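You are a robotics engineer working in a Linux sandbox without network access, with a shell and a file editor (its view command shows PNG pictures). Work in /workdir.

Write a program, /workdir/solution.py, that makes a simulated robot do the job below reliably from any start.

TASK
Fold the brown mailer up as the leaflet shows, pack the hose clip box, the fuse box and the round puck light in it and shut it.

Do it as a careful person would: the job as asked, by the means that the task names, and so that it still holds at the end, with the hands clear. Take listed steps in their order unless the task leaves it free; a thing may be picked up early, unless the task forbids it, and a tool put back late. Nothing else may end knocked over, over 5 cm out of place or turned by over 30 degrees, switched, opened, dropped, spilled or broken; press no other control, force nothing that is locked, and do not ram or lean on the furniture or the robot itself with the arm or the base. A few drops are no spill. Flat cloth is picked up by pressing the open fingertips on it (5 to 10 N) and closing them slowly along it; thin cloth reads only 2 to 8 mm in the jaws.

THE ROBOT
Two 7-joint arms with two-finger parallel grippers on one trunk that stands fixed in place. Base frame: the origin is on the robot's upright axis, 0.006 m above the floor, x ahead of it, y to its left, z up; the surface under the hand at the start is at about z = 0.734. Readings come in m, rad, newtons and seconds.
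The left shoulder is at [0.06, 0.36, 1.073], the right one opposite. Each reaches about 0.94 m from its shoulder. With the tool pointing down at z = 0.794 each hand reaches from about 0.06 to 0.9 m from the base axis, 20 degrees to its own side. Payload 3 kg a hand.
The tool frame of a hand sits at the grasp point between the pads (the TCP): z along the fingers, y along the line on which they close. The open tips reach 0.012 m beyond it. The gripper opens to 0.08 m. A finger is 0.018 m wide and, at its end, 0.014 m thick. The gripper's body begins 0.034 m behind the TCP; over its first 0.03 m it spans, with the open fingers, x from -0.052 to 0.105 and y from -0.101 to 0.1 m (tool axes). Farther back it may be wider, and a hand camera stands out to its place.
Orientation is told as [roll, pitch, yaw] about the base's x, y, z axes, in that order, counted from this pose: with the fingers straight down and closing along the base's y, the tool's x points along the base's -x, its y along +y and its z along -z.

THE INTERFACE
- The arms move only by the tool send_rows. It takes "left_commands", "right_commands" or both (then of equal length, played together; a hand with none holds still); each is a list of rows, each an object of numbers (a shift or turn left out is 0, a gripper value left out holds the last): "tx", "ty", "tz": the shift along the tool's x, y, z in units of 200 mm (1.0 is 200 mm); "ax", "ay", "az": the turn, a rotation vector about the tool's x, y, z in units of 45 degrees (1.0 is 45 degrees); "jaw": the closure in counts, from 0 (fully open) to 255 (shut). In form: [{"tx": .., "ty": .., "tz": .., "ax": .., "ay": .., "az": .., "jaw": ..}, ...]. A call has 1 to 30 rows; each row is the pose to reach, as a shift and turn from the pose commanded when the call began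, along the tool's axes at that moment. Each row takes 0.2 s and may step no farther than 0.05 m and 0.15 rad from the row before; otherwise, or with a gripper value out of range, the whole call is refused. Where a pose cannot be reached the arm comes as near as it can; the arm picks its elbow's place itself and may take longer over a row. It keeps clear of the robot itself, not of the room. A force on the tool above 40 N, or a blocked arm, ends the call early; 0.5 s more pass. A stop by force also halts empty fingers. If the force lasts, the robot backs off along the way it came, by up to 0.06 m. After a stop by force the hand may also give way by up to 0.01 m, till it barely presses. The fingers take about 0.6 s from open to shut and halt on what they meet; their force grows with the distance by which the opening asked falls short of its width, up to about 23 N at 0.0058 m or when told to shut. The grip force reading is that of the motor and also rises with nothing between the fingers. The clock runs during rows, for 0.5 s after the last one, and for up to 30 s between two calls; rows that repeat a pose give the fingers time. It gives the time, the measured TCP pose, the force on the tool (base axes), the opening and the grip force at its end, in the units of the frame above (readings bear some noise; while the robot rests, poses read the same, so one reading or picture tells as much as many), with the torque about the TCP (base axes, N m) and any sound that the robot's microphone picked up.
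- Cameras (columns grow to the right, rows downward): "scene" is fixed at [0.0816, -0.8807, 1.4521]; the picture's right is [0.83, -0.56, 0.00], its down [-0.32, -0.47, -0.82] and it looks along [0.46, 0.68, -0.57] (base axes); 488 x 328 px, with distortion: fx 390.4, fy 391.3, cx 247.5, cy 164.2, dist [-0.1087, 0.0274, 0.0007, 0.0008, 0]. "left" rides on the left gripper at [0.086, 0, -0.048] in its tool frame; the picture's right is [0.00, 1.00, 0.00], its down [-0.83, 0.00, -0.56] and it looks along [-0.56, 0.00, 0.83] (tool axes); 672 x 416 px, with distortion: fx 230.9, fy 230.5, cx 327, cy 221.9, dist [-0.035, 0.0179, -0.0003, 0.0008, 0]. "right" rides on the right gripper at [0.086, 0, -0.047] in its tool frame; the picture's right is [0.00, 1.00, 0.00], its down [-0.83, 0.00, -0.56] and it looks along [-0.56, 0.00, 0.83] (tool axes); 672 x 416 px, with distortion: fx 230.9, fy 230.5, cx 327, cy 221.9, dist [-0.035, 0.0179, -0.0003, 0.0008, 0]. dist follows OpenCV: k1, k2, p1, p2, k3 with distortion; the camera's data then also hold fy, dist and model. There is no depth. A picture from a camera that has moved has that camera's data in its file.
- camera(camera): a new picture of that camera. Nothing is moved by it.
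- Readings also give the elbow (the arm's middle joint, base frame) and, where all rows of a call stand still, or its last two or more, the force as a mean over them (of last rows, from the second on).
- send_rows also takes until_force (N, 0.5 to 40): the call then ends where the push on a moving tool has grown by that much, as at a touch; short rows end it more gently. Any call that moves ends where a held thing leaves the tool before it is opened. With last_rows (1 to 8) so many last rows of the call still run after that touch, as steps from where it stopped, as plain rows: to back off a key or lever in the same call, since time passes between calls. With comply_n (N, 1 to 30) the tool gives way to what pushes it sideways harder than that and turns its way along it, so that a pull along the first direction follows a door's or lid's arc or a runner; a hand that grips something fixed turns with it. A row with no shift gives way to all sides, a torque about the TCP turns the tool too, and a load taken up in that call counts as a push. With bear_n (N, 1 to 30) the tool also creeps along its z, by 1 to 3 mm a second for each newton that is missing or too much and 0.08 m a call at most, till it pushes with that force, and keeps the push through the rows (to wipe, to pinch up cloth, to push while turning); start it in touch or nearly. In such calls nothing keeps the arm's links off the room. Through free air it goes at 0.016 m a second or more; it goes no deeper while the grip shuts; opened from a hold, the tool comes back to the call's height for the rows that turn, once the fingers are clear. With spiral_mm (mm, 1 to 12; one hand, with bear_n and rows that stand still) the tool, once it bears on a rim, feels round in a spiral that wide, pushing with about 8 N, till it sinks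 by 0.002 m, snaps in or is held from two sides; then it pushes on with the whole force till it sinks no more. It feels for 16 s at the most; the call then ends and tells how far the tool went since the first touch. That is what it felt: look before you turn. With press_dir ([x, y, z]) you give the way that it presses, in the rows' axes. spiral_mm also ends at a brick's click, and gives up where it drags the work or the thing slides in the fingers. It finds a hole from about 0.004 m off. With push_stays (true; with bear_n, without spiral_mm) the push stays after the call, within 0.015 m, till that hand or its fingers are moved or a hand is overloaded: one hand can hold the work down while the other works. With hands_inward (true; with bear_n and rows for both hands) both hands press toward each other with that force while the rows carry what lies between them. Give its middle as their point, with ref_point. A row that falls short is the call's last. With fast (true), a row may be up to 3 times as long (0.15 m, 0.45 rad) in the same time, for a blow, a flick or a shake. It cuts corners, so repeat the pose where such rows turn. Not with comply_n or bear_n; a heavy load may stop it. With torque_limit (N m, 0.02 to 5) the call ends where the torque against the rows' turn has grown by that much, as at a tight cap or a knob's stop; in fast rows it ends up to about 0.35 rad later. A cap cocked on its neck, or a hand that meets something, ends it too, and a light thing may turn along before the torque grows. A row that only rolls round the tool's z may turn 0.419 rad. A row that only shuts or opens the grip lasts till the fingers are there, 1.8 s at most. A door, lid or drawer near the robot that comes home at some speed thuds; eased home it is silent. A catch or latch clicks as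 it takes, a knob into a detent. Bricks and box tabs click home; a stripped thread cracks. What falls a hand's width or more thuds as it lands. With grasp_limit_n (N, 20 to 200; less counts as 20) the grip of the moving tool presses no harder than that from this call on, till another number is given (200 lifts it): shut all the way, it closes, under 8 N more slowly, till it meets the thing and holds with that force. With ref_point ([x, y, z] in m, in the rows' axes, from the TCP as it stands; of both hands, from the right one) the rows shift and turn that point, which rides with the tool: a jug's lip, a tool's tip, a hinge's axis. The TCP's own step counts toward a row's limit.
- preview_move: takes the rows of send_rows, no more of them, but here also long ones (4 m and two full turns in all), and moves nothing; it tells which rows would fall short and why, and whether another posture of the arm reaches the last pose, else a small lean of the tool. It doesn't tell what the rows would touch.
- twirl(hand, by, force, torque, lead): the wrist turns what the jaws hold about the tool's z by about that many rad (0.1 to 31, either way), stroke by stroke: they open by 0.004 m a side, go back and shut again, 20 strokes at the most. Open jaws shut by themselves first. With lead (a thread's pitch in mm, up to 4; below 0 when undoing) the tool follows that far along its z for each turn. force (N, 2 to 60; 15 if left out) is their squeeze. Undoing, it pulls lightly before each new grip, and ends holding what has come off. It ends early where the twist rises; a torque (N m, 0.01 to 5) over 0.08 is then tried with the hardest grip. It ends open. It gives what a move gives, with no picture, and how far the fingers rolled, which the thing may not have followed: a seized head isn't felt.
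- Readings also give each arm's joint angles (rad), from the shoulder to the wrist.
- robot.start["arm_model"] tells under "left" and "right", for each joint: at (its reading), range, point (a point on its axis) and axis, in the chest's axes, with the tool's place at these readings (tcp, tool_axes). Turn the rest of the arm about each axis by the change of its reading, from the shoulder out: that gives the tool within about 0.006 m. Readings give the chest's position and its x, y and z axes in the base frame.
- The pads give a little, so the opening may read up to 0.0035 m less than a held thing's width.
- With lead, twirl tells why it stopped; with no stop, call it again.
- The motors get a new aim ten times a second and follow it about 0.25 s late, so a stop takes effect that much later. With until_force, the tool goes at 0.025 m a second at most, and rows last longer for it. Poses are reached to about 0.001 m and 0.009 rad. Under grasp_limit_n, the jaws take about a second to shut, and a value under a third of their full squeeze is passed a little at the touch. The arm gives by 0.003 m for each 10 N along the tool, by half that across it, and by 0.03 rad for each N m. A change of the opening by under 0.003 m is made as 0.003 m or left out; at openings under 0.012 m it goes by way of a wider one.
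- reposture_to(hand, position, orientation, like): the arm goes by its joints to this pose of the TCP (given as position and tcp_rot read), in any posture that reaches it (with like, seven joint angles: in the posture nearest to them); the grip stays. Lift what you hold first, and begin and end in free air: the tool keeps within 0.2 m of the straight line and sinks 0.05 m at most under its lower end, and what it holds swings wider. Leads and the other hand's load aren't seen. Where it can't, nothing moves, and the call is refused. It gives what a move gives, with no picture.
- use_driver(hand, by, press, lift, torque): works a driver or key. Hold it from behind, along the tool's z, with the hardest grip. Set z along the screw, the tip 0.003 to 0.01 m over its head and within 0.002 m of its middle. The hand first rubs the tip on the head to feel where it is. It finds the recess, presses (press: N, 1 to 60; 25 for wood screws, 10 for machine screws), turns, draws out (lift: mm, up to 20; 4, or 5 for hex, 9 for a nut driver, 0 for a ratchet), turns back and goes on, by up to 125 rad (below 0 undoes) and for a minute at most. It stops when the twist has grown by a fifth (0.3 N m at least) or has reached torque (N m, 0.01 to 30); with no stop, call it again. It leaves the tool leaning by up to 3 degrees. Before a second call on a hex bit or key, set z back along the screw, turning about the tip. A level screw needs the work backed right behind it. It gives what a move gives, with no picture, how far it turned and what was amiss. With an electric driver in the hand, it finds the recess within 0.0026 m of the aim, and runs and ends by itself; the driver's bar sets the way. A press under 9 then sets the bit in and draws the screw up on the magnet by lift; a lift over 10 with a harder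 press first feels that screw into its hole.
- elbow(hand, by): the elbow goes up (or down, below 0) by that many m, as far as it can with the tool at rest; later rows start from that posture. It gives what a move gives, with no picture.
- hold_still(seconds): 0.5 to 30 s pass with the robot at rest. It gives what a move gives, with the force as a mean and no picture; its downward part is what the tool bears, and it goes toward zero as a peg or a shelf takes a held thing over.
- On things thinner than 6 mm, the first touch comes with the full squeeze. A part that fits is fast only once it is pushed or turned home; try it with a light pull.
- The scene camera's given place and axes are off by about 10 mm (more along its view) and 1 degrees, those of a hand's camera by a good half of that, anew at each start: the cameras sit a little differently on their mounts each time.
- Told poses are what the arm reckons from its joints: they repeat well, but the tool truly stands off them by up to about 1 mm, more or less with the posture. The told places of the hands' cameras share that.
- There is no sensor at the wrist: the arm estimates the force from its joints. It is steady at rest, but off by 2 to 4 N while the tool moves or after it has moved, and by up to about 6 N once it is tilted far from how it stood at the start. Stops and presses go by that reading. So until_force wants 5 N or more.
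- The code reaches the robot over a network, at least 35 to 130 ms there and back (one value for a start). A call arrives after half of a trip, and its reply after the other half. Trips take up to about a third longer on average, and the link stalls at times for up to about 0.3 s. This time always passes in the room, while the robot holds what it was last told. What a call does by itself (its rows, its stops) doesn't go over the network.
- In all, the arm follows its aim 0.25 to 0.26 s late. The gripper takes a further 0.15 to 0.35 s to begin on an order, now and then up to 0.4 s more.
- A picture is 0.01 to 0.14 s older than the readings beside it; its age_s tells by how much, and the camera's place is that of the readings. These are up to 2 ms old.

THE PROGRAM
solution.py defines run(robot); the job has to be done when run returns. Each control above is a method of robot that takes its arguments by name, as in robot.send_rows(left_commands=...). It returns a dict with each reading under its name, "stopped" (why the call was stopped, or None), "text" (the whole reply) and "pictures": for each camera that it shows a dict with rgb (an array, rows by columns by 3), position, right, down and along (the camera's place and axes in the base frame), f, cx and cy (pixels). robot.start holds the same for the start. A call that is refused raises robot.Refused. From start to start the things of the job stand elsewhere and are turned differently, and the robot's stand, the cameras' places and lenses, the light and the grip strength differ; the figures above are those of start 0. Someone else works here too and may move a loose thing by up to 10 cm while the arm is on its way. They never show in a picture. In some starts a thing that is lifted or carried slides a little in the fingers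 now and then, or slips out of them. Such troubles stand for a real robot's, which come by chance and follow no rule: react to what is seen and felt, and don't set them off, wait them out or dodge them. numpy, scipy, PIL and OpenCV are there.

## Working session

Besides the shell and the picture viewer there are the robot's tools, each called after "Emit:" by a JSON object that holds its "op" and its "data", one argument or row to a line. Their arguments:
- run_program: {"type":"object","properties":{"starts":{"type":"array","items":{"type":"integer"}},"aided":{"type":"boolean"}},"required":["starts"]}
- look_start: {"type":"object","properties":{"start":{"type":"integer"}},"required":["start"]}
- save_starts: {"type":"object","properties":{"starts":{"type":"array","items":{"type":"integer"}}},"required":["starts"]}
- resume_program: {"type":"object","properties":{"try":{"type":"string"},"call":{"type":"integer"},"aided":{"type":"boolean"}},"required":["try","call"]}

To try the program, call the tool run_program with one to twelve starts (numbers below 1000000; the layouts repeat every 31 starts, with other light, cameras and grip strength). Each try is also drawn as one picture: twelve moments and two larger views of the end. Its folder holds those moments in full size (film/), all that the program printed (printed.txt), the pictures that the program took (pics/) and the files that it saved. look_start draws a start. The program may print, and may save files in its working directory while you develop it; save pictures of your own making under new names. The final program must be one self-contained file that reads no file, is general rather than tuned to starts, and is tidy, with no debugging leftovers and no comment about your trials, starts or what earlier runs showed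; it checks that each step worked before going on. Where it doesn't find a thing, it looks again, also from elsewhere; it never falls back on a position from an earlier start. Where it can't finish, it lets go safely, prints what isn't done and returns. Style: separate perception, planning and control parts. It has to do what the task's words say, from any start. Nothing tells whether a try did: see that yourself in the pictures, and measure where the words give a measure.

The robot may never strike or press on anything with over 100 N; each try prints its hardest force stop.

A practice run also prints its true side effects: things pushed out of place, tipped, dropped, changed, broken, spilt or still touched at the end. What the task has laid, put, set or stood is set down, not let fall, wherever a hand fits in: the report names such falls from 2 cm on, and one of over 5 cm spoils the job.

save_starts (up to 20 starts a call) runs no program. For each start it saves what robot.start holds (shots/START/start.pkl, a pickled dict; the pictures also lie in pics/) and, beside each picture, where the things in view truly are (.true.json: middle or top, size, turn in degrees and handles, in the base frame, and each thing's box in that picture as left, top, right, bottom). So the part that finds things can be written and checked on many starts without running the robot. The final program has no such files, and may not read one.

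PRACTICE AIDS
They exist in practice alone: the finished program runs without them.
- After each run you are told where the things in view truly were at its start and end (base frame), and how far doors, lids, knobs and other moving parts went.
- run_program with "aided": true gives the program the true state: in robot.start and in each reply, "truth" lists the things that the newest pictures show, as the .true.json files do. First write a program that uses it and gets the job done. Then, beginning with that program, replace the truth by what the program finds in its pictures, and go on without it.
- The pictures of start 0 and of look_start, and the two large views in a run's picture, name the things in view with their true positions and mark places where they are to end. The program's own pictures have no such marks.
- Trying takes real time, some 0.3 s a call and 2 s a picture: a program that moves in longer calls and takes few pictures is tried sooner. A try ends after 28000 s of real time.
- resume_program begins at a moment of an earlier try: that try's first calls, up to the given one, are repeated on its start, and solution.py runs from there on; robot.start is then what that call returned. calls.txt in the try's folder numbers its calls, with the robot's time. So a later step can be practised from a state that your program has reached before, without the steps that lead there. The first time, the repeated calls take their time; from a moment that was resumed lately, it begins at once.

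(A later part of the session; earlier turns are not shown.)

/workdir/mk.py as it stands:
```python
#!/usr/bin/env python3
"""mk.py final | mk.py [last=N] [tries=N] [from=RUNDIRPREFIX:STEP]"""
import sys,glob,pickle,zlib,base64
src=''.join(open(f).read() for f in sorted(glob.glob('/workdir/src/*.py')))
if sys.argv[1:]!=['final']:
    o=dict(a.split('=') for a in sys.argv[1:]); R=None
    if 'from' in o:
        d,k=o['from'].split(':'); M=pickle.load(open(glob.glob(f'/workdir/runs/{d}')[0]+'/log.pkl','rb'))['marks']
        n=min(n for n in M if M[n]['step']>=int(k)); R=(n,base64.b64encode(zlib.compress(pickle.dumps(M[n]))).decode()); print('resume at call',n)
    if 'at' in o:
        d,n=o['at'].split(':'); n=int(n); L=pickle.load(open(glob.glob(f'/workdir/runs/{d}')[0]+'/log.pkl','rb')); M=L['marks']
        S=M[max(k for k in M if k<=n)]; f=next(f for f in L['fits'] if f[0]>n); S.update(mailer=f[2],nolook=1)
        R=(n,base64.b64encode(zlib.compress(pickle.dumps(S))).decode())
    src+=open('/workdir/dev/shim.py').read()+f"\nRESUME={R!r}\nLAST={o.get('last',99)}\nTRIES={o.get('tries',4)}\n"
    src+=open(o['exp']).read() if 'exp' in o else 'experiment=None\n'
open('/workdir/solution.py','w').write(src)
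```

Emit:
{"op": "run_program", "data": {
  "starts": [406,432,433],
  "aided": true
}}

```text
start 406: the program ran to its end; ended at 1345 s after 635 calls; force stops 0; side effects: none; picture: runs/087_start406/film.png
truly, at the start (base frame, m): brown mailer middle [0.563, -0.007, 0.736], turned 132.0 degrees; hose clip box middle [0.607, -0.373, 0.744], turned -123.0 degrees; brown mailer inside top [0.56, -0.009, 0.737], turned 132.0 degrees; fuse box middle [0.411, 0.315, 0.743], turned -98.0 degrees; round puck light middle [0.668, 0.24, 0.743], turned -78.0 degrees; brown mailer left back ear middle [0.578, -0.167, 0.736], turned to 0.0 degrees (shut 90.0, open 0.0); brown mailer left lid wing middle [0.498, -0.225, 0.736], turned to 0.0 degrees (shut 90.0, open 0.0); brown mailer back wall middle [0.49, -0.073, 0.736], turned to -0.0 degrees (shut 90.0, open 0.0); brown mailer lid middle [0.419, -0.138, 0.736], turned to 0.0 degrees (shut 90.0, open 0.0); brown mailer right front ear middle [0.547, 0.154, 0.736], turned to -0.0 degrees (shut 90.0, open 0.0); brown mailer left outer wall middle [0.655, -0.108, 0.736], turned to 0.0 degrees (shut 90.0, open 0.0); brown mailer left wall top middle [0.681, -0.136, 0.736], turned to 0.0 degrees (shut 90.0, open 0.0); brown mailer tuck flap middle [0.351, -0.201, 0.736], turned to -0.0 degrees (shut 90.0, open 0.0); brown mailer left inner wall middle [0.705, -0.163, 0.736], turned to 0.0 degrees (shut 90.0, open 0.0); brown mailer right lid wing middle [0.339, -0.052, 0.736], turned to 0.0 degrees (shut 90.0, open 0.0); brown mailer right inner wall middle [0.42, 0.149, 0.736], turned to 0.0 degrees (shut 90.0, open 0.0)
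truly, at the end (base frame, m): brown mailer middle [0.511, 0.007, 0.736], turned 1.0 degrees; brown mailer left wall top middle [0.411, 0.005, 0.804], turned to 88.6 degrees (shut 90.0, open 0.0); brown mailer lid middle [0.511, 0.007, 0.802], turned to 91.1 degrees (shut 90.0, open 0.0); brown mailer front wall middle [0.512, -0.058, 0.77], turned to 89.3 degrees (shut 90.0, open 0.0); brown mailer back wall middle [0.51, 0.07, 0.77], turned to 91.0 degrees (shut 90.0, open 0.0); brown mailer tuck flap middle [0.512, -0.055, 0.769], turned to 88.5 degrees (shut 90.0, open 0.0); brown mailer left lid wing middle [0.42, 0.005, 0.776], turned to 93.8 degrees (shut 90.0, open 0.0); brown mailer left outer wall middle [0.407, 0.005, 0.77], turned to 89.6 degrees (shut 90.0, open 0.0); brown mailer right wall top middle [0.611, 0.008, 0.804], turned to 87.7 degrees (shut 90.0, open 0.0); brown mailer right inner wall middle [0.607, 0.008, 0.771], turned to 91.7 degrees (shut 90.0, open 0.0); brown mailer right outer wall middle [0.614, 0.008, 0.77], turned to 89.6 degrees (shut 90.0, open 0.0)
truly, parts that move: brown mailer left back ear turns from 90 (shut) to 0 (open) degrees: 0 at the start, -20.9 to 146.6 on the way, 89.6 at the end; brown mailer left lid wing turns from 90 (shut) to 0 (open) degrees: 0 at the start, 0 to 161.5 on the way, 93.8 at the end; brown mailer back wall turns from 90 (shut) to 0 (open) degrees: -0 at the start, -0 to 145.3 on the way, 91 at the end; brown mailer lid turns from 90 (shut) to 0 (open) degrees: 0 at the start, -2.2 to 91.1 on the way, 91.1 at the end; brown mailer right front ear turns from 90 (shut) to 0 (open) degrees: -0 at the start, -23.9 to 153.3 on the way, 89.6 at the end; brown mailer left outer wall turns from 90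 (shut) to 0 (open) degrees: 0 at the start, 0 to 90.4 on the way, 89.6 at the end; brown mailer left wall top turns from 90 (shut) to 0 (open) degrees: 0 at the start, 0 to 91.7 on the way, 88.6 at the end; brown mailer tuck flap turns from 90 (shut) to 0 (open) degrees: -0 at the start, -0 to 112 on the way, 88.5 at the end

start 432: the program ran to its end; ended at 1358 s after 619 calls; force stops 0; side effects: none; picture: runs/087_start432/film.png
truly, at the start (base frame, m): brown mailer middle [0.389, 0.01, 0.735], turned -76.0 degrees; hose clip box middle [0.372, -0.443, 0.743], turned 96.0 degrees; brown mailer inside top [0.393, 0.011, 0.736], turned -76.0 degrees; fuse box middle [0.654, 0.252, 0.742], turned -152.0 degrees; round puck light middle [0.382, 0.369, 0.742], turned -11.0 degrees; mailer leaflet middle [0.693, -0.355, 0.866], turned -75.0 degrees; brown mailer left back ear middle [0.453, 0.158, 0.735], turned to 0.0 degrees (shut 90.0, open 0.0); brown mailer left lid wing middle [0.552, 0.17, 0.735], turned to 0.0 degrees (shut 90.0, open 0.0); brown mailer left inner wall middle [0.34, 0.216, 0.735], turned to 0.0 degrees (shut 90.0, open 0.0); brown mailer left wall top middle [0.348, 0.18, 0.735], turned to 0.0 degrees (shut 90.0, open 0.0); brown mailer left outer wall middle [0.357, 0.144, 0.735], turned to 0.0 degrees (shut 90.0, open 0.0); brown mailer right inner wall middle [0.439, -0.195, 0.735], turned to 0.0 degrees (shut 90.0, open 0.0); brown mailer right back ear middle [0.514, -0.092, 0.735], turned to 0.0 degrees (shut 90.0, open 0.0); brown mailer right lid wing middle [0.607, -0.058, 0.735], turned to 0.0 degrees (shut 90.0, open 0.0); brown mailer lid middle [0.578, 0.056, 0.735], turned to -0.0 degrees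 (shut 90.0, open 0.0); brown mailer right wall top middle [0.43, -0.16, 0.735], turned to 0.0 degrees (shut 90.0, open 0.0)
truly, at the end (base frame, m): brown mailer middle [0.51, 0.056, 0.735], turned 1.0 degrees; brown mailer left wall top middle [0.409, 0.054, 0.803], turned to 88.2 degrees (shut 90.0, open 0.0); brown mailer lid middle [0.51, 0.057, 0.8], turned to 91.5 degrees (shut 90.0, open 0.0); brown mailer back wall middle [0.509, 0.119, 0.769], turned to 90.6 degrees (shut 90.0, open 0.0); brown mailer front wall middle [0.511, -0.009, 0.769], turned to 89.4 degrees (shut 90.0, open 0.0); brown mailer tuck flap middle [0.51, -0.005, 0.768], turned to 88.1 degrees (shut 90.0, open 0.0); brown mailer left lid wing middle [0.419, 0.056, 0.775], turned to 92.3 degrees (shut 90.0, open 0.0); brown mailer left inner wall middle [0.413, 0.055, 0.77], turned to 91.2 degrees (shut 90.0, open 0.0); brown mailer left outer wall middle [0.406, 0.054, 0.769], turned to 89.6 degrees (shut 90.0, open 0.0); brown mailer right wall top middle [0.61, 0.057, 0.803], turned to 87.7 degrees (shut 90.0, open 0.0); brown mailer right inner wall middle [0.606, 0.057, 0.77], turned to 91.7 degrees (shut 90.0, open 0.0); brown mailer right outer wall middle [0.613, 0.057, 0.769], turned to 89.6 degrees (shut 90.0, open 0.0); mailer leaflet middle [0.693, -0.355, 0.866], turned -75.0 degrees
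truly, parts that move: brown mailer left back ear turns from 90 (shut) to 0 (open) degrees: 0 at the start, -24 to 148.3 on the way, 89.6 at the end; brown mailer left lid wing turns from 90 (shut) to 0 (open) degrees: 0 at the start, 0 to 158.4 on the way, 92.3 at the end; brown mailer left inner wall turns from 90 (shut) to 0 (open) degrees: 0 at the start, 0 to 137.8 on the way, 91.2 at the end; brown mailer left wall top turns from 90 (shut) to 0 (open) degrees: 0 at the start, 0 to 91.5 on the way, 88.2 at the end; brown mailer left outer wall turns from 90 (shut) to 0 (open) degrees: 0 at the start, 0 to 90.4 on the way, 89.6 at the end; brown mailer right inner wall turns from 90 (shut) to 0 (open) degrees: 0 at the start, 0 to 139.4 on the way, 91.7 at the end; brown mailer right back ear turns from 90 (shut) to 0 (open) degrees: 0 at the start, -24 to 147.2 on the way, 89.6 at the end; brown mailer right lid wing turns from 90 (shut) to 0 (open) degrees: 0 at the start, 0 to 160.7 on the way, 94.2 at the end

start 433: the program ran to its end; ended at 1290 s after 619 calls; force stops 1, the hardest at 40 N; side effects: none; picture: runs/087_start433/film.png
truly, at the start (base frame, m): brown mailer middle [0.546, 0.085, 0.734], turned 179.0 degrees; hose clip box middle [0.635, -0.34, 0.742], turned 5.0 degrees; brown mailer inside top [0.545, 0.081, 0.735], turned 179.0 degrees; fuse box middle [0.398, 0.379, 0.741], turned 39.0 degrees; round puck light middle [0.623, 0.331, 0.741], turned 43.0 degrees; brown mailer front wall middle [0.547, 0.183, 0.734], turned to 0.0 degrees (shut 90.0, open 0.0); brown mailer left front ear middle [0.676, 0.18, 0.734], turned to -0.0 degrees (shut 90.0, open 0.0); brown mailer lid middle [0.543, -0.11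, 0.734], turned to -0.0 degrees (shut 90.0, open 0.0); brown mailer left lid wing middle [0.66, -0.112, 0.734], turned to 0.0 degrees (shut 90.0, open 0.0); brown mailer tuck flap middle [0.542, -0.202, 0.734], turned to -0.0 degrees (shut 90.0, open 0.0); brown mailer back wall middle [0.544, -0.013, 0.734], turned to -0.0 degrees (shut 90.0, open 0.0); brown mailer right front ear middle [0.418, 0.183, 0.734], turned to -0.0 degrees (shut 90.0, open 0.0); brown mailer left back ear middle [0.673, -0.014, 0.734], turned to 0.0 degrees (shut 90.0, open 0.0); brown mailer right lid wing middle [0.425, -0.109, 0.734], turned to 0.0 degrees (shut 90.0, open 0.0); brown mailer left outer wall middle [0.683, 0.083, 0.734], turned to 0.0 degrees (shut 90.0, open 0.0); brown mailer left wall top middle [0.72, 0.083, 0.734], turned to 0.0 degrees (shut 90.0, open 0.0)
truly, at the end (base frame, m): brown mailer middle [0.511, 0.0, 0.734], turned 1.0 degrees; brown mailer left wall top middle [0.411, -0.001, 0.802], turned to 87.9 degrees (shut 90.0, open 0.0); brown mailer lid middle [0.511, 0.0, 0.8], turned to 91.2 degrees (shut 90.0, open 0.0); brown mailer back wall middle [0.511, 0.063, 0.768], turned to 90.9 degrees (shut 90.0, open 0.0); brown mailer front wall middle [0.512, -0.064, 0.768], turned to 89.4 degrees (shut 90.0, open 0.0); brown mailer tuck flap middle [0.512, -0.061, 0.767], turned to 88.4 degrees (shut 90.0, open 0.0); brown mailer left lid wing middle [0.421, -0.001, 0.774], turned to 92.6 degrees (shut 90.0, open 0.0); brown mailer left inner wall middle [0.415, -0.001, 0.769], turned to 91.5 degrees (shut 90.0, open 0.0); brown mailer right wall top middle [0.612, 0.001, 0.802], turned to 88.0 degrees (shut 90.0, open 0.0); brown mailer left outer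 wall middle [0.408, -0.001, 0.768], turned to 89.6 degrees (shut 90.0, open 0.0); brown mailer right inner wall middle [0.608, 0.001, 0.769], turned to 91.4 degrees (shut 90.0, open 0.0); brown mailer right outer wall middle [0.615, 0.001, 0.768], turned to 89.6 degrees (shut 90.0, open 0.0)
truly, parts that move: brown mailer front wall turns from 90 (shut) to 0 (open) degrees: 0 at the start, 0 to 143.8 on the way, 89.4 at the end; brown mailer left front ear turns from 90 (shut) to 0 (open) degrees: -0 at the start, -20.2 to 153 on the way, 89.6 at the end; brown mailer lid turns from 90 (shut) to 0 (open) degrees: -0 at the start, -4 to 91.2 on the way, 91.2 at the end; brown mailer left lid wing turns from 90 (shut) to 0 (open) degrees: 0 at the start, 0 to 159.9 on the way, 92.6 at the end; brown mailer tuck flap turns from 90 (shut) to 0 (open) degrees: -0 at the start, -0 to 109.8 on the way, 88.4 at the end; brown mailer back wall turns from 90 (shut) to 0 (open) degrees: -0 at the start, -0 to 144.3 on the way, 90.9 at the end; brown mailer right front ear turns from 90 (shut) to 0 (open) degrees: -0 at the start, -20.2 to 152.1 on the way, 89.6 at the end; brown mailer left back ear turns from 90 (shut) to 0 (open) degrees: 0 at the start, -18.3 to 146.1 on the way, 89.6 at the end
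```

```bash
cd /workdir && for s in 406 432 433; do echo == $s; grep -n -i "While\|LIMIT\|SHORT\|blocked\|FAILED\|STOPPED\|FINISHED" runs/087_start$s/out.txt | cut -c1-250; done; grep -B5 -A3 "LIMIT" runs/087_start433/out.txt | cut -c1-250; cat runs/082_start429/printed.txt
```

```text
== 406
3:[12] survey+11.feel_level R(20 -0 15.6) F(-1 1 1) g0.0 |M -0 -2 0 y-0| stopped in row 29 (right hand): TOUCH
42:[68] slide_flat+12.find_table L(-92 -183 13.7) F(-0 1 0) g0.0 |M 2 0 -0 y-0| stopped in row 10 (left hand): TOUCH
46:[72] slide_flat+12.find_table R(92 188 12.0) F(1 0 2) g0.0 |M 2 0 -0 y-0| stopped in row 10 (right hand): TOUCH
60:[90] slide_flat+12.find_table L(-89 187 12.9) F(2 -0 -1) g0.0 |M -1 -3 -0 y1| stopped in row 11 (left hand): TOUCH
66:[96] slide_flat+14.play L(-203 -30 12.9) F(1 -1 -2) g0.0 R(187 -42 12.1) F(1 1 1) g0.0 |M -3 -35 -0 y61| stopped in row 11 (right hand): TOUCH
77:[111] pin+4.feel_level R(33 -68 17.1) F(-0 -0 0) g79.6 |M -2 -0 -0 y1| stopped in row 10 (right hand): TOUCH
82:[116] raise_front_wall+5.find_table L(-195 -20 11.1) F(-0 -0 -1) g80.0 |M -1 -0 -0 y1| stopped in row 12 (left hand): TOUCH
116:[154] pin+4.feel_level R(191 -55 16.2) F(1 -1 3) g79.6 |M -2 -0 -0 y1| stopped in row 11 (right hand): TOUCH
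121:[159] ease_tuck+5.find_table L(340 55 15.7) F(-1 -1 -2) g0.0 |M -2 -0 -0 y1| stopped in row 11 (left hand): TOUCH
137:[176] pin+4.feel_level R(0 -215 16.3) F(-0 -1 2) g79.6 |M -2 -0 -0 y0| stopped in row 11 (right hand): TOUCH
233:[286] roll_up+3.find_table L(-31 306 13.6) F(-2 -1 -1) g66.0 |M -0 0 -0 y-0| stopped in row 8 (left hand): TOUCH
324:[383] roll_up+3.find_table R(-31 -306 12.0) F(1 -2 1) g65.9 |M -1 -0 -0 y1| stopped in row 11 (right hand): TOUCH
561:FINISHED
== 432
4:[13] survey+11.feel_level L(20 1 15.0) F(2 1 -3) g0.0 |M 0 -0 0 y0| stopped in row 4 (left hand): TOUCH
16:[36] carry+3.follow L(90 413 45.3) F(-0 -0 -2) g41.6 |M 1 -1 0 y1| stopped in row 4 (left hand): the held thing left the tool
18:While making room: the round puck light slipped from the fingers
54:[87] slide_flat+12.find_table L(92 184 12.5) F(1 0 0) g0.0 |M 0 -1 0 y0| stopped in row 11 (left hand): TOUCH
58:[91] slide_flat+12.find_table R(-93 -188 12.4) F(-1 -1 1) g0.0 |M 0 -1 0 y0| stopped in row 10 (right hand): TOUCH
70:[107] pin+4.feel_level L(33 68 17.9) F(1 0 -2) g79.6 |M -0 -0 0 y-0| stopped in row 9 (left hand): TOUCH
75:[112] raise_front_wall+5.find_table R(-195 20 12.5) F(-1 -0 0) g80.0 |M -0 -0 0 y-0| stopped in row 11 (right hand): TOUCH
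106:[151] pin+4.feel_level R(189 -54 15.9) F(1 -0 2) g80.0 |M -0 -1 0 y0| stopped in row 11 (right hand): TOUCH
111:[156] ease_tuck+5.find_table L(340 55 14.7) F(-0 1 -2) g0.0 |M 1 0 0 y0| stopped in row 11 (left hand): TOUCH
125:[173] pin+4.feel_level R(1 -215 16.3) F(1 -0 1) g80.0 |M 0 -1 0 y-0| stopped in row 10 (right hand): TOUCH
218:[282] roll_up+3.find_table L(-31 306 12.7) F(1 1 -1) g65.5 |M 0 0 0 y0| stopped in row 10 (left hand): TOUCH
270:  [341] SEE1 FAILED [509.7 240.9  -4.9] |M -1 0 0 y-0| 30/1.00
299:  [375] SEE1 FAILED [509.1 242.6  -5.4] |M -0 -1 0 y0| 27/1.00
304:[380] roll_up+3.find_table R(-31 -306 12.2) F(-0 0 2) g65.8 |M -0 -1 0 y0| stopped in row 12 (right hand): TOUCH
342:  [420] SEE1 FAILED [510.1 244.5  -5.9] |M -0 -0 0 y-0| 20/1.00
509:FINISHED
== 433
4:[13] survey+11.feel_level L(20 -1 15.4) F(1 0 -0) g0.0 |M -2 0 0 y-0| stopped in row 4 (left hand): TOUCH
40:[70] slide_flat+12.find_table L(-91 188 11.9) F(1 2 0) g0.0 |M -1 0 -0 y-0| stopped in row 13 (left hand): TOUCH
44:[74] slide_flat+12.find_table R(91 -188 11.9) F(0 1 1) g0.0 |M -1 0 -0 y-0| stopped in row 10 (right hand): TOUCH
57:[91] pin+4.feel_level R(32 -68 17.3) F(0 0 2) g79.9 |M 1 1 -0 y1| stopped in row 9 (right hand): TOUCH
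62:[96] raise_front_wall+5.find_table L(-195 -20 11.9) F(-0 0 -1) g79.6 |M 1 2 -0 y1| stopped in row 11 (left hand): TOUCH
79:[117] pin+4.feel_level R(190 -55 16.1) F(-1 1 2) g79.9 |M 0 1 -0 y0| stopped in row 11 (right hand): TOUCH
84:[122] ease_tuck+5.find_table L(340 56 13.8) F(1 1 1) g0.0 |M 1 1 -0 y0| stopped in row 9 (left hand): TOUCH
99:[139] pin+4.feel_level R(1 -215 16.6) F(1 1 2) g79.9 |M 0 1 -0 y-0| stopped in row 11 (right hand): TOUCH
192:[249] roll_up+3.find_table L(-31 306 12.3) F(-1 2 -0) g65.9 |M -1 1 -0 y-0| stopped in row 11 (left hand): TOUCH
200:[257] roll_side+14.follow L(-13 93 44.0) F(1 0 -0) g21.6 |M 1 0 -0 y-0| Li=126 Lt=34 stopped in row 2 (left hand): the held thing left the tool
249:[312] lead_round+6.follow R(22 -58 61.8) F(-1 1 0) g25.9 |M 1 1 -0 y0| Rbe=134 stopped in row 22 (left hand): the arm was blocked (arm near the other arm)
250:[313] lead_round+6.follow R(24 -57 60.8) F(-1 1 0) g25.9 |M 1 1 -0 y0| Rbe=137 stopped in row 2 (left hand): the arm was blocked (arm near the other arm)
251:[314] lead_round+6.follow R(24 -57 61.1) F(-1 1 0) g25.9 |M 1 1 -0 y0| stopped in row 2 (left hand): the arm was blocked (arm near the other arm)
252:[315] lead_round+6.follow R(24 -57 61.5) F(-2 1 -0) g25.9 |M 1 1 -0 y0| stopped in row 2 (left hand): the arm was blocked (arm near the other arm)
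253:While trying to fold in the right ears: stopped in row 2 (left hand): the arm was blocked (arm near the other arm); the commanded pose is now the measured one
254:[316] lift_away+3.rise R(23 -57 65.8) F(0 0 1) g25.9 |M 1 1 -0 y0| stopped in row 2 (left hand): the arm was blocked (arm near the other arm)
303:[377] roll_up+3.find_table R(-31 -306 12.1) F(-0 -1 2) g65.9 |M -2 0 -0 y-0| stopped in row 10 (right hand): TOUCH
368:While trying to pack the round puck light: the round puck light is not between the fingers
467:[559] slide_by_wall+8.play L(-67 -49 54.2) F(-0 1 -2) g2.9 |M -6 -20 -0 y46| Lt=88 Rt=88 stopped in row 11 (left hand): LIMIT 40 N
468:While making room: stopped in row 11 (left hand): the force on the tool passed its limit at 40 N (the readings are from after the stop); the commanded pose is now the measured one
522:FINISHED
[554] grip_card+3.follow L(-65 25 54.5) F(0 -1 1) g13.0 |M -0 0 -0 y0|
[555] grip_card+4.set_gap L(-65 25 54.5) F(0 -1 1) g2.9 |M -0 0 -0 y0|
  [556] SEE1  [525.8  27.8  -3.6] |M -1 0 -0 y1| 61/1.00
[557] grip_front_wall+5.follow L(-64 24 54.4) F(0 -1 0) g2.9 |M 1 -0 -0 y0|
[558] make_way+5.approach R(21 -447 340.3) F(-0 0 1) g79.9 |M 1 -0 -0 y0|
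[559] slide_by_wall+8.play L(-67 -49 54.2) F(-0 1 -2) g2.9 |M -6 -20 -0 y46| Lt=88 Rt=88 stopped in row 11 (left hand): LIMIT 40 N
While making room: stopped in row 11 (left hand): the force on the tool passed its limit at 40 N (the readings are from after the stop); the commanded pose is now the measured one
[560] lift_away+2.set_gap L(-67 -49 54.2) F(-0 1 -2) g45.4 |M -6 -20 -0 y46|
[561] lift_away+3.rise L(-67 -49 66.3) F(0 0 -3) g45.4 |M -6 -20 -0 y46|
The mailer is folded, packed and shut.
```

```bash
cd /workdir && ./mk.py final && md5sum solution.py && cp solution.py final_088.py && ls runs | sed 's/.*start//' | sort -n | uniq | tail -5 | tr '\n' ' '
```

```text
591044bff9f1a7eb8bda18adbdf0e3d6  solution.py
428 429 430 432 433 
```

Emit:
{"op": "run_program", "data": {
  "starts": [434,435,436,437,439,440,441,443,444,445,446,463]
}}

```text
start 434: the program ran to its end; ended at 1276 s after 591 calls; force stops 0; side effects: none; picture: runs/088_start434/film.png
truly, at the start (base frame, m): brown mailer middle [0.378, 0.01, 0.75], turned -90.0 degrees; hose clip box middle [0.471, -0.367, 0.758], turned 117.0 degrees; brown mailer inside top [0.382, 0.01, 0.752], turned -90.0 degrees; fuse box middle [0.691, 0.17, 0.758], turned -87.0 degrees; round puck light middle [0.561, 0.322, 0.758], turned 107.0 degrees; brown mailer left lid wing middle [0.574, 0.126, 0.75], turned to 0.0 degrees (shut 90.0, open 0.0); brown mailer left back ear middle [0.475, 0.138, 0.75], turned to 0.0 degrees (shut 90.0, open 0.0); brown mailer right lid wing middle [0.573, -0.109, 0.75], turned to 0.0 degrees (shut 90.0, open 0.0); brown mailer right back ear middle [0.474, -0.119, 0.75], turned to 0.0 degrees (shut 90.0, open 0.0); mailer leaflet middle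 [0.748, -0.466, 0.881], turned -96.0 degrees; brown mailer left inner wall middle [0.379, 0.221, 0.75], turned to 0.0 degrees (shut 90.0, open 0.0); brown mailer right inner wall middle [0.377, -0.202, 0.75], turned to 0.0 degrees (shut 90.0, open 0.0); brown mailer left wall top middle [0.379, 0.185, 0.75], turned to 0.0 degrees (shut 90.0, open 0.0); brown mailer right wall top middle [0.378, -0.165, 0.75], turned to 0.0 degrees (shut 90.0, open 0.0); brown mailer left outer wall middle [0.379, 0.147, 0.75], turned to 0.0 degrees (shut 90.0, open 0.0); brown mailer right outer wall middle [0.378, -0.128, 0.75], turned to 0.0 degrees (shut 90.0, open 0.0)
truly, at the end (base frame, m): brown mailer middle [0.512, -0.006, 0.75], turned 1.0 degrees; brown mailer left wall top middle [0.411, -0.008, 0.818], turned to 87.7 degrees (shut 90.0, open 0.0); brown mailer lid middle [0.511, -0.006, 0.816], turned to 91.3 degrees (shut 90.0, open 0.0); brown mailer front wall middle [0.513, -0.071, 0.784], turned to 89.3 degrees (shut 90.0, open 0.0); brown mailer back wall middle [0.51, 0.057, 0.784], turned to 90.8 degrees (shut 90.0, open 0.0); brown mailer tuck flap middle [0.513, -0.068, 0.783], turned to 88.3 degrees (shut 90.0, open 0.0); brown mailer left lid wing middle [0.421, -0.007, 0.79], turned to 93.8 degrees (shut 90.0, open 0.0); brown mailer left outer wall middle [0.408, -0.008, 0.784], turned to 89.6 degrees (shut 90.0, open 0.0); brown mailer right wall top middle [0.612, -0.005, 0.818], turned to 87.6 degrees (shut 90.0, open 0.0); brown mailer right inner wall middle [0.608, -0.005, 0.785], turned to 91.8 degrees (shut 90.0, open 0.0); brown mailer right outer wall middle [0.615, -0.005, 0.784], turned to 89.6 degrees (shut 90.0, open 0.0)
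truly, parts that move: brown mailer left lid wing turns from 90 (shut) to 0 (open) degrees: 0 at the start, 0 to 161.1 on the way, 93.8 at the end; brown mailer left back ear turns from 90 (shut) to 0 (open) degrees: 0 at the start, -16.3 to 145.4 on the way, 89.6 at the end; brown mailer right lid wing turns from 90 (shut) to 0 (open) degrees: 0 at the start, 0 to 160.3 on the way, 93.5 at the end; brown mailer right back ear turns from 90 (shut) to 0 (open) degrees: 0 at the start, -16.3 to 148.3 on the way, 89.6 at the end; brown mailer left inner wall turns from 90 (shut) to 0 (open) degrees: 0 at the start, 0 to 127.2 on the way, 91.6 at the end; brown mailer right inner wall turns from 90 (shut) to 0 (open) degrees: 0 at the start, 0 to 139.2 on the way, 91.8 at the end; brown mailer left wall top turns from 90 (shut) to 0 (open) degrees: 0 at the start, 0 to 89.2 on the way, 87.7 at the end; brown mailer right wall top turns from 90 (shut) to 0 (open) degrees: 0 at the start, -0.1 to 91.2 on the way, 87.6 at the end
While trying to pack the hose clip box: the hose clip box is not between the fingers
The mailer is folded, packed and shut.

start 435: the program ran to its end; ended at 1236 s after 577 calls; force stops 0; side effects: none; picture: runs/088_start435/film.png
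truly, at the start (base frame, m): brown mailer middle [0.536, 0.004, 0.734], turned -104.0 degrees; hose clip box middle [0.611, -0.31, 0.742], turned -92.0 degrees; brown mailer inside top [0.54, 0.003, 0.736], turned -104.0 degrees; fuse box middle [0.677, 0.407, 0.742], turned -2.0 degrees; round puck light middle [0.707, 0.194, 0.742], turned 58.0 degrees; brown mailer right inner wall middle [0.484, -0.201, 0.734], turned to 0.0 degrees (shut 90.0, open 0.0); brown mailer left inner wall middle [0.587, 0.21, 0.734], turned to 0.0 degrees (shut 90.0, open 0.0); brown mailer left wall top middle [0.578, 0.174, 0.734], turned to 0.0 degrees (shut 90.0, open 0.0); brown mailer right wall top middle [0.493, -0.165, 0.734], turned to 0.0 degrees (shut 90.0, open 0.0); brown mailer left front ear middle [0.473, 0.153, 0.734], turned to -0.0 degrees (shut 90.0, open 0.0); brown mailer left outer wall middle [0.569, 0.138, 0.734], turned to 0.0 degrees (shut 90.0, open 0.0); brown mailer right outer wall middle [0.502, -0.129, 0.734], turned to 0.0 degrees (shut 90.0, open 0.0); brown mailer right back ear middle [0.598, -0.144, 0.734], turned to 0.0 degrees (shut 90.0, open 0.0); brown mailer right front ear middle [0.411, -0.097, 0.734], turned to -0.0 degrees (shut 90.0, open 0.0); brown mailer left back ear middle [0.661, 0.106, 0.734], turned to 0.0 degrees (shut 90.0, open 0.0); brown mailer front wall middle [0.441, 0.028, 0.734], turned to 0.0 degrees (shut 90.0, open 0.0)
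truly, at the end (base frame, m): brown mailer middle [0.512, 0.0, 0.734], turned 0.0 degrees; brown mailer left wall top middle [0.412, -0.001, 0.802], turned to 87.8 degrees (shut 90.0, open 0.0); brown mailer lid middle [0.512, 0.0, 0.8], turned to 91.3 degrees (shut 90.0, open 0.0); brown mailer front wall middle [0.513, -0.064, 0.768], turned to 89.3 degrees (shut 90.0, open 0.0); brown mailer back wall middle [0.512, 0.063, 0.768], turned to 90.8 degrees (shut 90.0, open 0.0); brown mailer tuck flap middle [0.513, -0.061, 0.767], turned to 88.3 degrees (shut 90.0, open 0.0); brown mailer left lid wing middle [0.422, 0.0, 0.774], turned to 93.2 degrees (shut 90.0, open 0.0); brown mailer left inner wall middle [0.416, -0.001, 0.769], turned to 91.6 degrees (shut 90.0, open 0.0); brown mailer left outer wall middle [0.409, -0.001, 0.768], turned to 89.6 degrees (shut 90.0, open 0.0); brown mailer right wall top middle [0.612, 0.0, 0.802], turned to 87.8 degrees (shut 90.0, open 0.0); brown mailer right inner wall middle [0.609, 0.0, 0.769], turned to 91.5 degrees (shut 90.0, open 0.0); brown mailer right outer wall middle [0.616, 0.0, 0.768], turned to 89.6 degrees (shut 90.0, open 0.0)
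truly, parts that move: brown mailer right inner wall turns from 90 (shut) to 0 (open) degrees: 0 at the start, 0 to 140.6 on the way, 91.5 at the end; brown mailer left inner wall turns from 90 (shut) to 0 (open) degrees: 0 at the start, 0 to 136.3 on the way, 91.6 at the end; brown mailer left wall top turns from 90 (shut) to 0 (open) degrees: 0 at the start, 0 to 91.4 on the way, 87.8 at the end; brown mailer right wall top turns from 90 (shut) to 0 (open) degrees: 0 at the start, -0.1 to 91.1 on the way, 87.8 at the end; brown mailer left front ear turns from 90 (shut) to 0 (open) degrees: -0 at the start, -16.7 to 150.8 on the way, 89.6 at the end; brown mailer left outer wall turns from 90 (shut) to 0 (open) degrees: 0 at the start, 0 to 90.4 on the way, 89.6 at the end; brown mailer right outer wall turns from 90 (shut) to 0 (open) degrees: 0 at the start, 0 to 90.5 on the way, 89.6 at the end; brown mailer right back ear turns from 90 (shut) to 0 (open) degrees: 0 at the start, -22.6 to 145.8 on the way, 89.6 at the end
The mailer is folded, packed and shut.

start 436: the program ran to its end; ended at 1250 s after 576 calls; force stops 0; side effects: none; picture: runs/088_start436/film.png
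truly, at the start (base frame, m): brown mailer middle [0.537, -0.094, 0.75], turned -64.0 degrees; hose clip box middle [0.406, -0.386, 0.758], turned -79.0 degrees; brown mailer inside top [0.541, -0.093, 0.752], turned -64.0 degrees; fuse box middle [0.543, 0.328, 0.758], turned -136.0 degrees; round puck light middle [0.515, 0.193, 0.758], turned -157.0 degrees; brown mailer right wall top middle [0.614, -0.252, 0.75], turned to 0.0 degrees (shut 90.0, open 0.0); brown mailer left inner wall middle [0.445, 0.096, 0.75], turned to 0.0 degrees (shut 90.0, open 0.0); brown mailer right outer wall middle [0.598, -0.218, 0.75], turned to 0.0 degrees (shut 90.0, open 0.0); brown mailer right inner wall middle [0.63, -0.285, 0.75], turned to 0.0 degrees (shut 90.0, open 0.0); brown mailer right front ear middle [0.507, -0.253, 0.75], turned to -0.0 degrees (shut 90.0, open 0.0); brown mailer left wall top middle [0.461, 0.063, 0.75], turned to 0.0 degrees (shut 90.0, open 0.0); brown mailer left back ear middle [0.568, 0.064, 0.75], turned to 0.0 degrees (shut 90.0, open 0.0); brown mailer left outer wall middle [0.477, 0.029, 0.75], turned to 0.0 degrees (shut 90.0, open 0.0); brown mailer right back ear middle [0.681, -0.168, 0.75], turned to 0.0 degrees (shut 90.0, open 0.0); brown mailer left lid wing middle [0.661, 0.097, 0.75], turned to 0.0 degrees (shut 90.0, open 0.0); brown mailer front wall middle [0.45, -0.137, 0.75], turned to 0.0 degrees (shut 90.0, open 0.0)
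truly, at the end (base frame, m): brown mailer middle [0.512, 0.009, 0.75], turned 1.0 degrees; brown mailer left wall top middle [0.411, 0.007, 0.819], turned to 88.0 degrees (shut 90.0, open 0.0); brown mailer lid middle [0.512, 0.01, 0.816], turned to 91.3 degrees (shut 90.0, open 0.0); brown mailer back wall middle [0.51, 0.073, 0.785], turned to 90.8 degrees (shut 90.0, open 0.0); brown mailer front wall middle [0.513, -0.055, 0.784], turned to 89.4 degrees (shut 90.0, open 0.0); brown mailer tuck flap middle [0.513, -0.052, 0.783], turned to 88.3 degrees (shut 90.0, open 0.0); brown mailer left lid wing middle [0.421, 0.008, 0.791], turned to 92.9 degrees (shut 90.0, open 0.0); brown mailer left inner wall middle [0.415, 0.007, 0.785], turned to 91.4 degrees (shut 90.0, open 0.0); brown mailer left outer wall middle [0.408, 0.007, 0.785], turned to 89.6 degrees (shut 90.0, open 0.0); brown mailer right wall top middle [0.612, 0.012, 0.819], turned to 87.8 degrees (shut 90.0, open 0.0); brown mailer right inner wall middle [0.608, 0.012, 0.785], turned to 91.6 degrees (shut 90.0, open 0.0); brown mailer right outer wall middle [0.615, 0.012, 0.785], turned to 89.6 degrees (shut 90.0, open 0.0)
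truly, parts that move: brown mailer right wall top turns from 90 (shut) to 0 (open) degrees: 0 at the start, -0.1 to 91 on the way, 87.8 at the end; brown mailer left inner wall turns from 90 (shut) to 0 (open) degrees: 0 at the start, 0 to 134.7 on the way, 91.4 at the end; brown mailer right outer wall turns from 90 (shut) to 0 (open) degrees: 0 at the start, 0 to 90.5 on the way, 89.6 at the end; brown mailer right inner wall turns from 90 (shut) to 0 (open) degrees: 0 at the start, 0 to 140.9 on the way, 91.6 at the end; brown mailer right front ear turns from 90 (shut) to 0 (open) degrees: -0 at the start, -23.4 to 150.3 on the way, 89.6 at the end; brown mailer left wall top turns from 90 (shut) to 0 (open) degrees: 0 at the start, -0.2 to 91.2 on the way, 88 at the end; brown mailer left back ear turns from 90 (shut) to 0 (open) degrees: 0 at the start, -21.1 to 147.2 on the way, 89.6 at the end; brown mailer left outer wall turns from 90 (shut) to 0 (open) degrees: 0 at the start, 0 to 90.4 on the way, 89.6 at the end
The mailer is folded, packed and shut.

start 437: the program ran to its end; ended at 1292 s after 615 calls; force stops 0; side effects: none; picture: runs/088_start437/film.png
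truly, at the start (base frame, m): brown mailer middle [0.608, 0.047, 0.733], turned 132.0 degrees; hose clip box middle [0.652, -0.318, 0.741], turned -123.0 degrees; brown mailer inside top [0.605, 0.045, 0.735], turned 132.0 degrees; fuse box middle [0.457, 0.369, 0.741], turned -98.0 degrees; round puck light middle [0.713, 0.295, 0.741], turned -78.0 degrees; brown mailer right inner wall middle [0.465, 0.204, 0.733], turned to 0.0 degrees (shut 90.0, open 0.0); brown mailer left back ear middle [0.623, -0.113, 0.733], turned to 0.0 degrees (shut 90.0, open 0.0); brown mailer right wall top middle [0.49, 0.177, 0.733], turned to 0.0 degrees (shut 90.0, open 0.0); brown mailer left lid wing middle [0.543, -0.171, 0.733], turned to 0.0 degrees (shut 90.0, open 0.0); brown mailer right front ear middle [0.592, 0.208, 0.733], turned to -0.0 degrees (shut 90.0, open 0.0); brown mailer right outer wall middle [0.515, 0.149, 0.733], turned to 0.0 degrees (shut 90.0, open 0.0); brown mailer left outer wall middle [0.701, -0.054, 0.733], turned to 0.0 degrees (shut 90.0, open 0.0); brown mailer left wall top middle [0.726, -0.082, 0.733], turned to 0.0 degrees (shut 90.0, open 0.0); brown mailer back wall middle [0.535, -0.019, 0.733], turned to -0.0 degrees (shut 90.0, open 0.0); brown mailer left inner wall middle [0.751, -0.109, 0.733], turned to 0.0 degrees (shut 90.0, open 0.0); brown mailer lid middle [0.464, -0.084, 0.733], turned to 0.0 degrees (shut 90.0, open 0.0)
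truly, at the end (base frame, m): brown mailer middle [0.513, 0.0, 0.733], turned 0.0 degrees; brown mailer left wall top middle [0.413, 0.001, 0.802], turned to 88.1 degrees (shut 90.0, open 0.0); brown mailer lid middle [0.513, 0.001, 0.799], turned to 91.5 degrees (shut 90.0, open 0.0); brown mailer front wall middle [0.513, -0.064, 0.767], turned to 89.3 degrees (shut 90.0, open 0.0); brown mailer back wall middle [0.513, 0.064, 0.768], turned to 90.6 degrees (shut 90.0, open 0.0); brown mailer tuck flap middle [0.513, -0.061, 0.766], turned to 88.1 degrees (shut 90.0, open 0.0); brown mailer left lid wing middle [0.422, 0.001, 0.774], turned to 92.5 degrees (shut 90.0, open 0.0); brown mailer left outer wall middle [0.41, 0.001, 0.768], turned to 89.6 degrees (shut 90.0, open 0.0); brown mailer right wall top middle [0.613, 0.0, 0.802], turned to 88.2 degrees (shut 90.0, open 0.0); brown mailer right inner wall middle [0.609, 0.0, 0.768], turned to 91.2 degrees (shut 90.0, open 0.0); brown mailer right outer wall middle [0.617, 0.0, 0.768], turned to 89.6 degrees (shut 90.0, open 0.0)
truly, parts that move: brown mailer right inner wall turns from 90 (shut) to 0 (open) degrees: 0 at the start, 0 to 140.6 on the way, 91.2 at the end; brown mailer left back ear turns from 90 (shut) to 0 (open) degrees: 0 at the start, -18.5 to 141.1 on the way, 89.6 at the end; brown mailer right wall top turns from 90 (shut) to 0 (open) degrees: 0 at the start, -0.1 to 91.5 on the way, 88.2 at the end; brown mailer left lid wing turns from 90 (shut) to 0 (open) degrees: 0 at the start, 0 to 159.3 on the way, 92.5 at the end; brown mailer right front ear turns from 90 (shut) to 0 (open) degrees: -0 at the start, -22.4 to 151.6 on the way, 89.6 at the end; brown mailer right outer wall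 turns from 90 (shut) to 0 (open) degrees: 0 at the start, -0.5 to 90.4 on the way, 89.6 at the end; brown mailer left outer wall turns from 90 (shut) to 0 (open) degrees: 0 at the start, 0 to 90.4 on the way, 89.6 at the end; brown mailer left wall top turns from 90 (shut) to 0 (open) degrees: 0 at the start, 0 to 89.4 on the way, 88.1 at the end
While making room: the round puck light is not between the fingers
The mailer is folded, packed and shut.

start 439: the program ran to its end; ended at 1253 s after 579 calls; force stops 0; side effects: none; picture: runs/088_start439/film.png
truly, at the start (base frame, m): brown mailer middle [0.427, -0.082, 0.74], turned -112.0 degrees; hose clip box middle [0.595, -0.395, 0.748], turned 156.0 degrees; brown mailer inside top [0.43, -0.083, 0.741], turned -112.0 degrees; fuse box middle [0.564, 0.34, 0.747], turned -127.0 degrees; round puck light middle [0.643, 0.172, 0.747], turned 94.0 degrees; brown mailer left inner wall middle [0.506, 0.114, 0.74], turned to 0.0 degrees (shut 90.0, open 0.0); brown mailer right lid wing middle [0.563, -0.264, 0.74], turned to 0.0 degrees (shut 90.0, open 0.0); brown mailer lid middle [0.607, -0.155, 0.74], turned to -0.0 degrees (shut 90.0, open 0.0); brown mailer tuck flap middle [0.693, -0.19, 0.74], turned to -0.0 degrees (shut 90.0, open 0.0); brown mailer left wall top middle [0.492, 0.08, 0.74], turned to 0.0 degrees (shut 90.0, open 0.0); brown mailer left outer wall middle [0.478, 0.045, 0.74], turned to 0.0 degrees (shut 90.0, open 0.0); brown mailer back wall middle [0.518, -0.119, 0.74], turned to -0.0 degrees (shut 90.0, open 0.0); brown mailer right back ear middle [0.468, -0.238, 0.74], turned to 0.0 degrees (shut 90.0, open 0.0); brown mailer left front ear middle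 [0.386, 0.074, 0.74], turned to -0.0 degrees (shut 90.0, open 0.0); brown mailer left back ear middle [0.565, 0.001, 0.74], turned to 0.0 degrees (shut 90.0, open 0.0); brown mailer left lid wing middle [0.652, -0.047, 0.74], turned to 0.0 degrees (shut 90.0, open 0.0)
truly, at the end (base frame, m): brown mailer middle [0.511, -0.001, 0.74], turned 1.0 degrees; brown mailer left wall top middle [0.411, -0.002, 0.808], turned to 87.9 degrees (shut 90.0, open 0.0); brown mailer lid middle [0.511, 0.0, 0.806], turned to 91.4 degrees (shut 90.0, open 0.0); brown mailer back wall middle [0.511, 0.062, 0.774], turned to 90.8 degrees (shut 90.0, open 0.0); brown mailer front wall middle [0.512, -0.065, 0.774], turned to 89.3 degrees (shut 90.0, open 0.0); brown mailer tuck flap middle [0.512, -0.062, 0.773], turned to 88.2 degrees (shut 90.0, open 0.0); brown mailer left lid wing middle [0.421, -0.001, 0.78], turned to 93.5 degrees (shut 90.0, open 0.0); brown mailer left inner wall middle [0.415, -0.002, 0.775], turned to 91.5 degrees (shut 90.0, open 0.0); brown mailer right wall top middle [0.612, 0.0, 0.808], turned to 88.0 degrees (shut 90.0, open 0.0); brown mailer left outer wall middle [0.408, -0.002, 0.774], turned to 89.6 degrees (shut 90.0, open 0.0); brown mailer right inner wall middle [0.608, 0.0, 0.775], turned to 91.4 degrees (shut 90.0, open 0.0); brown mailer right outer wall middle [0.615, 0.0, 0.774], turned to 89.6 degrees (shut 90.0, open 0.0)
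truly, parts that move: brown mailer left inner wall turns from 90 (shut) to 0 (open) degrees: 0 at the start, 0 to 127.6 on the way, 91.5 at the end; brown mailer right lid wing turns from 90 (shut) to 0 (open) degrees: 0 at the start, 0 to 161.2 on the way, 93.9 at the end; brown mailer lid turns from 90 (shut) to 0 (open) degrees: -0 at the start, -4.7 to 91.4 on the way, 91.4 at the end; brown mailer tuck flap turns from 90 (shut) to 0 (open) degrees: -0 at the start, -0 to 107.1 on the way, 88.2 at the end; brown mailer left wall top turns from 90 (shut) to 0 (open) degrees: 0 at the start, 0 to 89.4 on the way, 87.9 at the end; brown mailer left outer wall turns from 90 (shut) to 0 (open) degrees: 0 at the start, 0 to 90.4 on the way, 89.6 at the end; brown mailer back wall turns from 90 (shut) to 0 (open) degrees: -0 at the start, -0 to 143.2 on the way, 90.8 at the end; brown mailer right back ear turns from 90 (shut) to 0 (open) degrees: 0 at the start, -15.9 to 148.3 on the way, 89.6 at the end
The mailer is folded, packed and shut.

start 440: the program ran to its end; ended at 1348 s after 618 calls; force stops 0; side effects: none; picture: runs/088_start440/film.png
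truly, at the start (base frame, m): brown mailer middle [0.423, 0.0, 0.745], turned -62.0 degrees; hose clip box middle [0.567, -0.311, 0.753], turned -10.0 degrees; brown mailer inside top [0.426, 0.002, 0.747], turned -62.0 degrees; fuse box middle [0.58, 0.318, 0.753], turned -108.0 degrees; round puck light middle [0.424, 0.33, 0.753], turned -140.0 degrees; brown mailer right back ear middle [0.568, -0.069, 0.745], turned to 0.0 degrees (shut 90.0, open 0.0); brown mailer right wall top middle [0.505, -0.155, 0.745], turned to 0.0 degrees (shut 90.0, open 0.0); brown mailer right outer wall middle [0.487, -0.122, 0.745], turned to 0.0 degrees (shut 90.0, open 0.0); brown mailer right inner wall middle [0.522, -0.187, 0.745], turned to 0.0 degrees (shut 90.0, open 0.0); brown mailer left lid wing middle [0.54, 0.195, 0.745], turned to 0.0 degrees (shut 90.0, open 0.0); brown mailer right lid wing middle [0.65, -0.013, 0.745], turned to 0.0 degrees (shut 90.0, open 0.0); brown mailer left back ear middle [0.448, 0.159, 0.745], turned to 0.0 degrees (shut 90.0, open 0.0); brown mailer back wall middle [0.51, 0.046, 0.745], turned to -0.0 degrees (shut 90.0, open 0.0); brown mailer right front ear middle [0.398, -0.159, 0.745], turned to -0.0 degrees (shut 90.0, open 0.0); brown mailer tuck flap middle [0.677, 0.134, 0.745], turned to -0.0 degrees (shut 90.0, open 0.0); brown mailer lid middle [0.595, 0.091, 0.745], turned to -0.0 degrees (shut 90.0, open 0.0)
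truly, at the end (base frame, m): brown mailer middle [0.511, -0.004, 0.745], turned 0.0 degrees; brown mailer left wall top middle [0.411, -0.003, 0.813], turned to 87.2 degrees (shut 90.0, open 0.0); brown mailer lid middle [0.511, -0.003, 0.811], turned to 91.2 degrees (shut 90.0, open 0.0); brown mailer front wall middle [0.511, -0.068, 0.779], turned to 89.3 degrees (shut 90.0, open 0.0); brown mailer back wall middle [0.512, 0.06, 0.779], turned to 90.9 degrees (shut 90.0, open 0.0); brown mailer tuck flap middle [0.511, -0.065, 0.778], turned to 88.4 degrees (shut 90.0, open 0.0); brown mailer left lid wing middle [0.421, -0.003, 0.785], turned to 94.6 degrees (shut 90.0, open 0.0); brown mailer left inner wall middle [0.415, -0.003, 0.78], turned to 92.2 degrees (shut 90.0, open 0.0); brown mailer left outer wall middle [0.408, -0.003, 0.779], turned to 89.6 degrees (shut 90.0, open 0.0); brown mailer right wall top middle [0.611, -0.004, 0.813], turned to 87.7 degrees (shut 90.0, open 0.0); brown mailer right inner wall middle [0.608, -0.004, 0.78], turned to 91.7 degrees (shut 90.0, open 0.0); brown mailer right outer wall middle [0.615, -0.004, 0.779], turned to 89.6 degrees (shut 90.0, open 0.0)
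truly, parts that move: brown mailer right back ear turns from 90 (shut) to 0 (open) degrees: 0 at the start, -20.7 to 150.2 on the way, 89.6 at the end; brown mailer right wall top turns from 90 (shut) to 0 (open) degrees: 0 at the start, -0.2 to 91.5 on the way, 87.7 at the end; brown mailer right outer wall turns from 90 (shut) to 0 (open) degrees: 0 at the start, 0 to 90.4 on the way, 89.6 at the end; brown mailer right inner wall turns from 90 (shut) to 0 (open) degrees: 0 at the start, 0 to 140.5 on the way, 91.7 at the end; brown mailer left lid wing turns from 90 (shut) to 0 (open) degrees: 0 at the start, 0 to 162.4 on the way, 94.6 at the end; brown mailer right lid wing turns from 90 (shut) to 0 (open) degrees: 0 at the start, 0 to 160.7 on the way, 93.8 at the end; brown mailer left back ear turns from 90 (shut) to 0 (open) degrees: 0 at the start, -20.7 to 145.9 on the way, 89.6 at the end; brown mailer back wall turns from 90 (shut) to 0 (open) degrees: -0 at the start, -0 to 145.2 on the way, 90.9 at the end
The mailer is folded, packed and shut.

start 441: the program ran to its end; ended at 1205 s after 579 calls; force stops 0; side effects: none; picture: runs/088_start441/film.png
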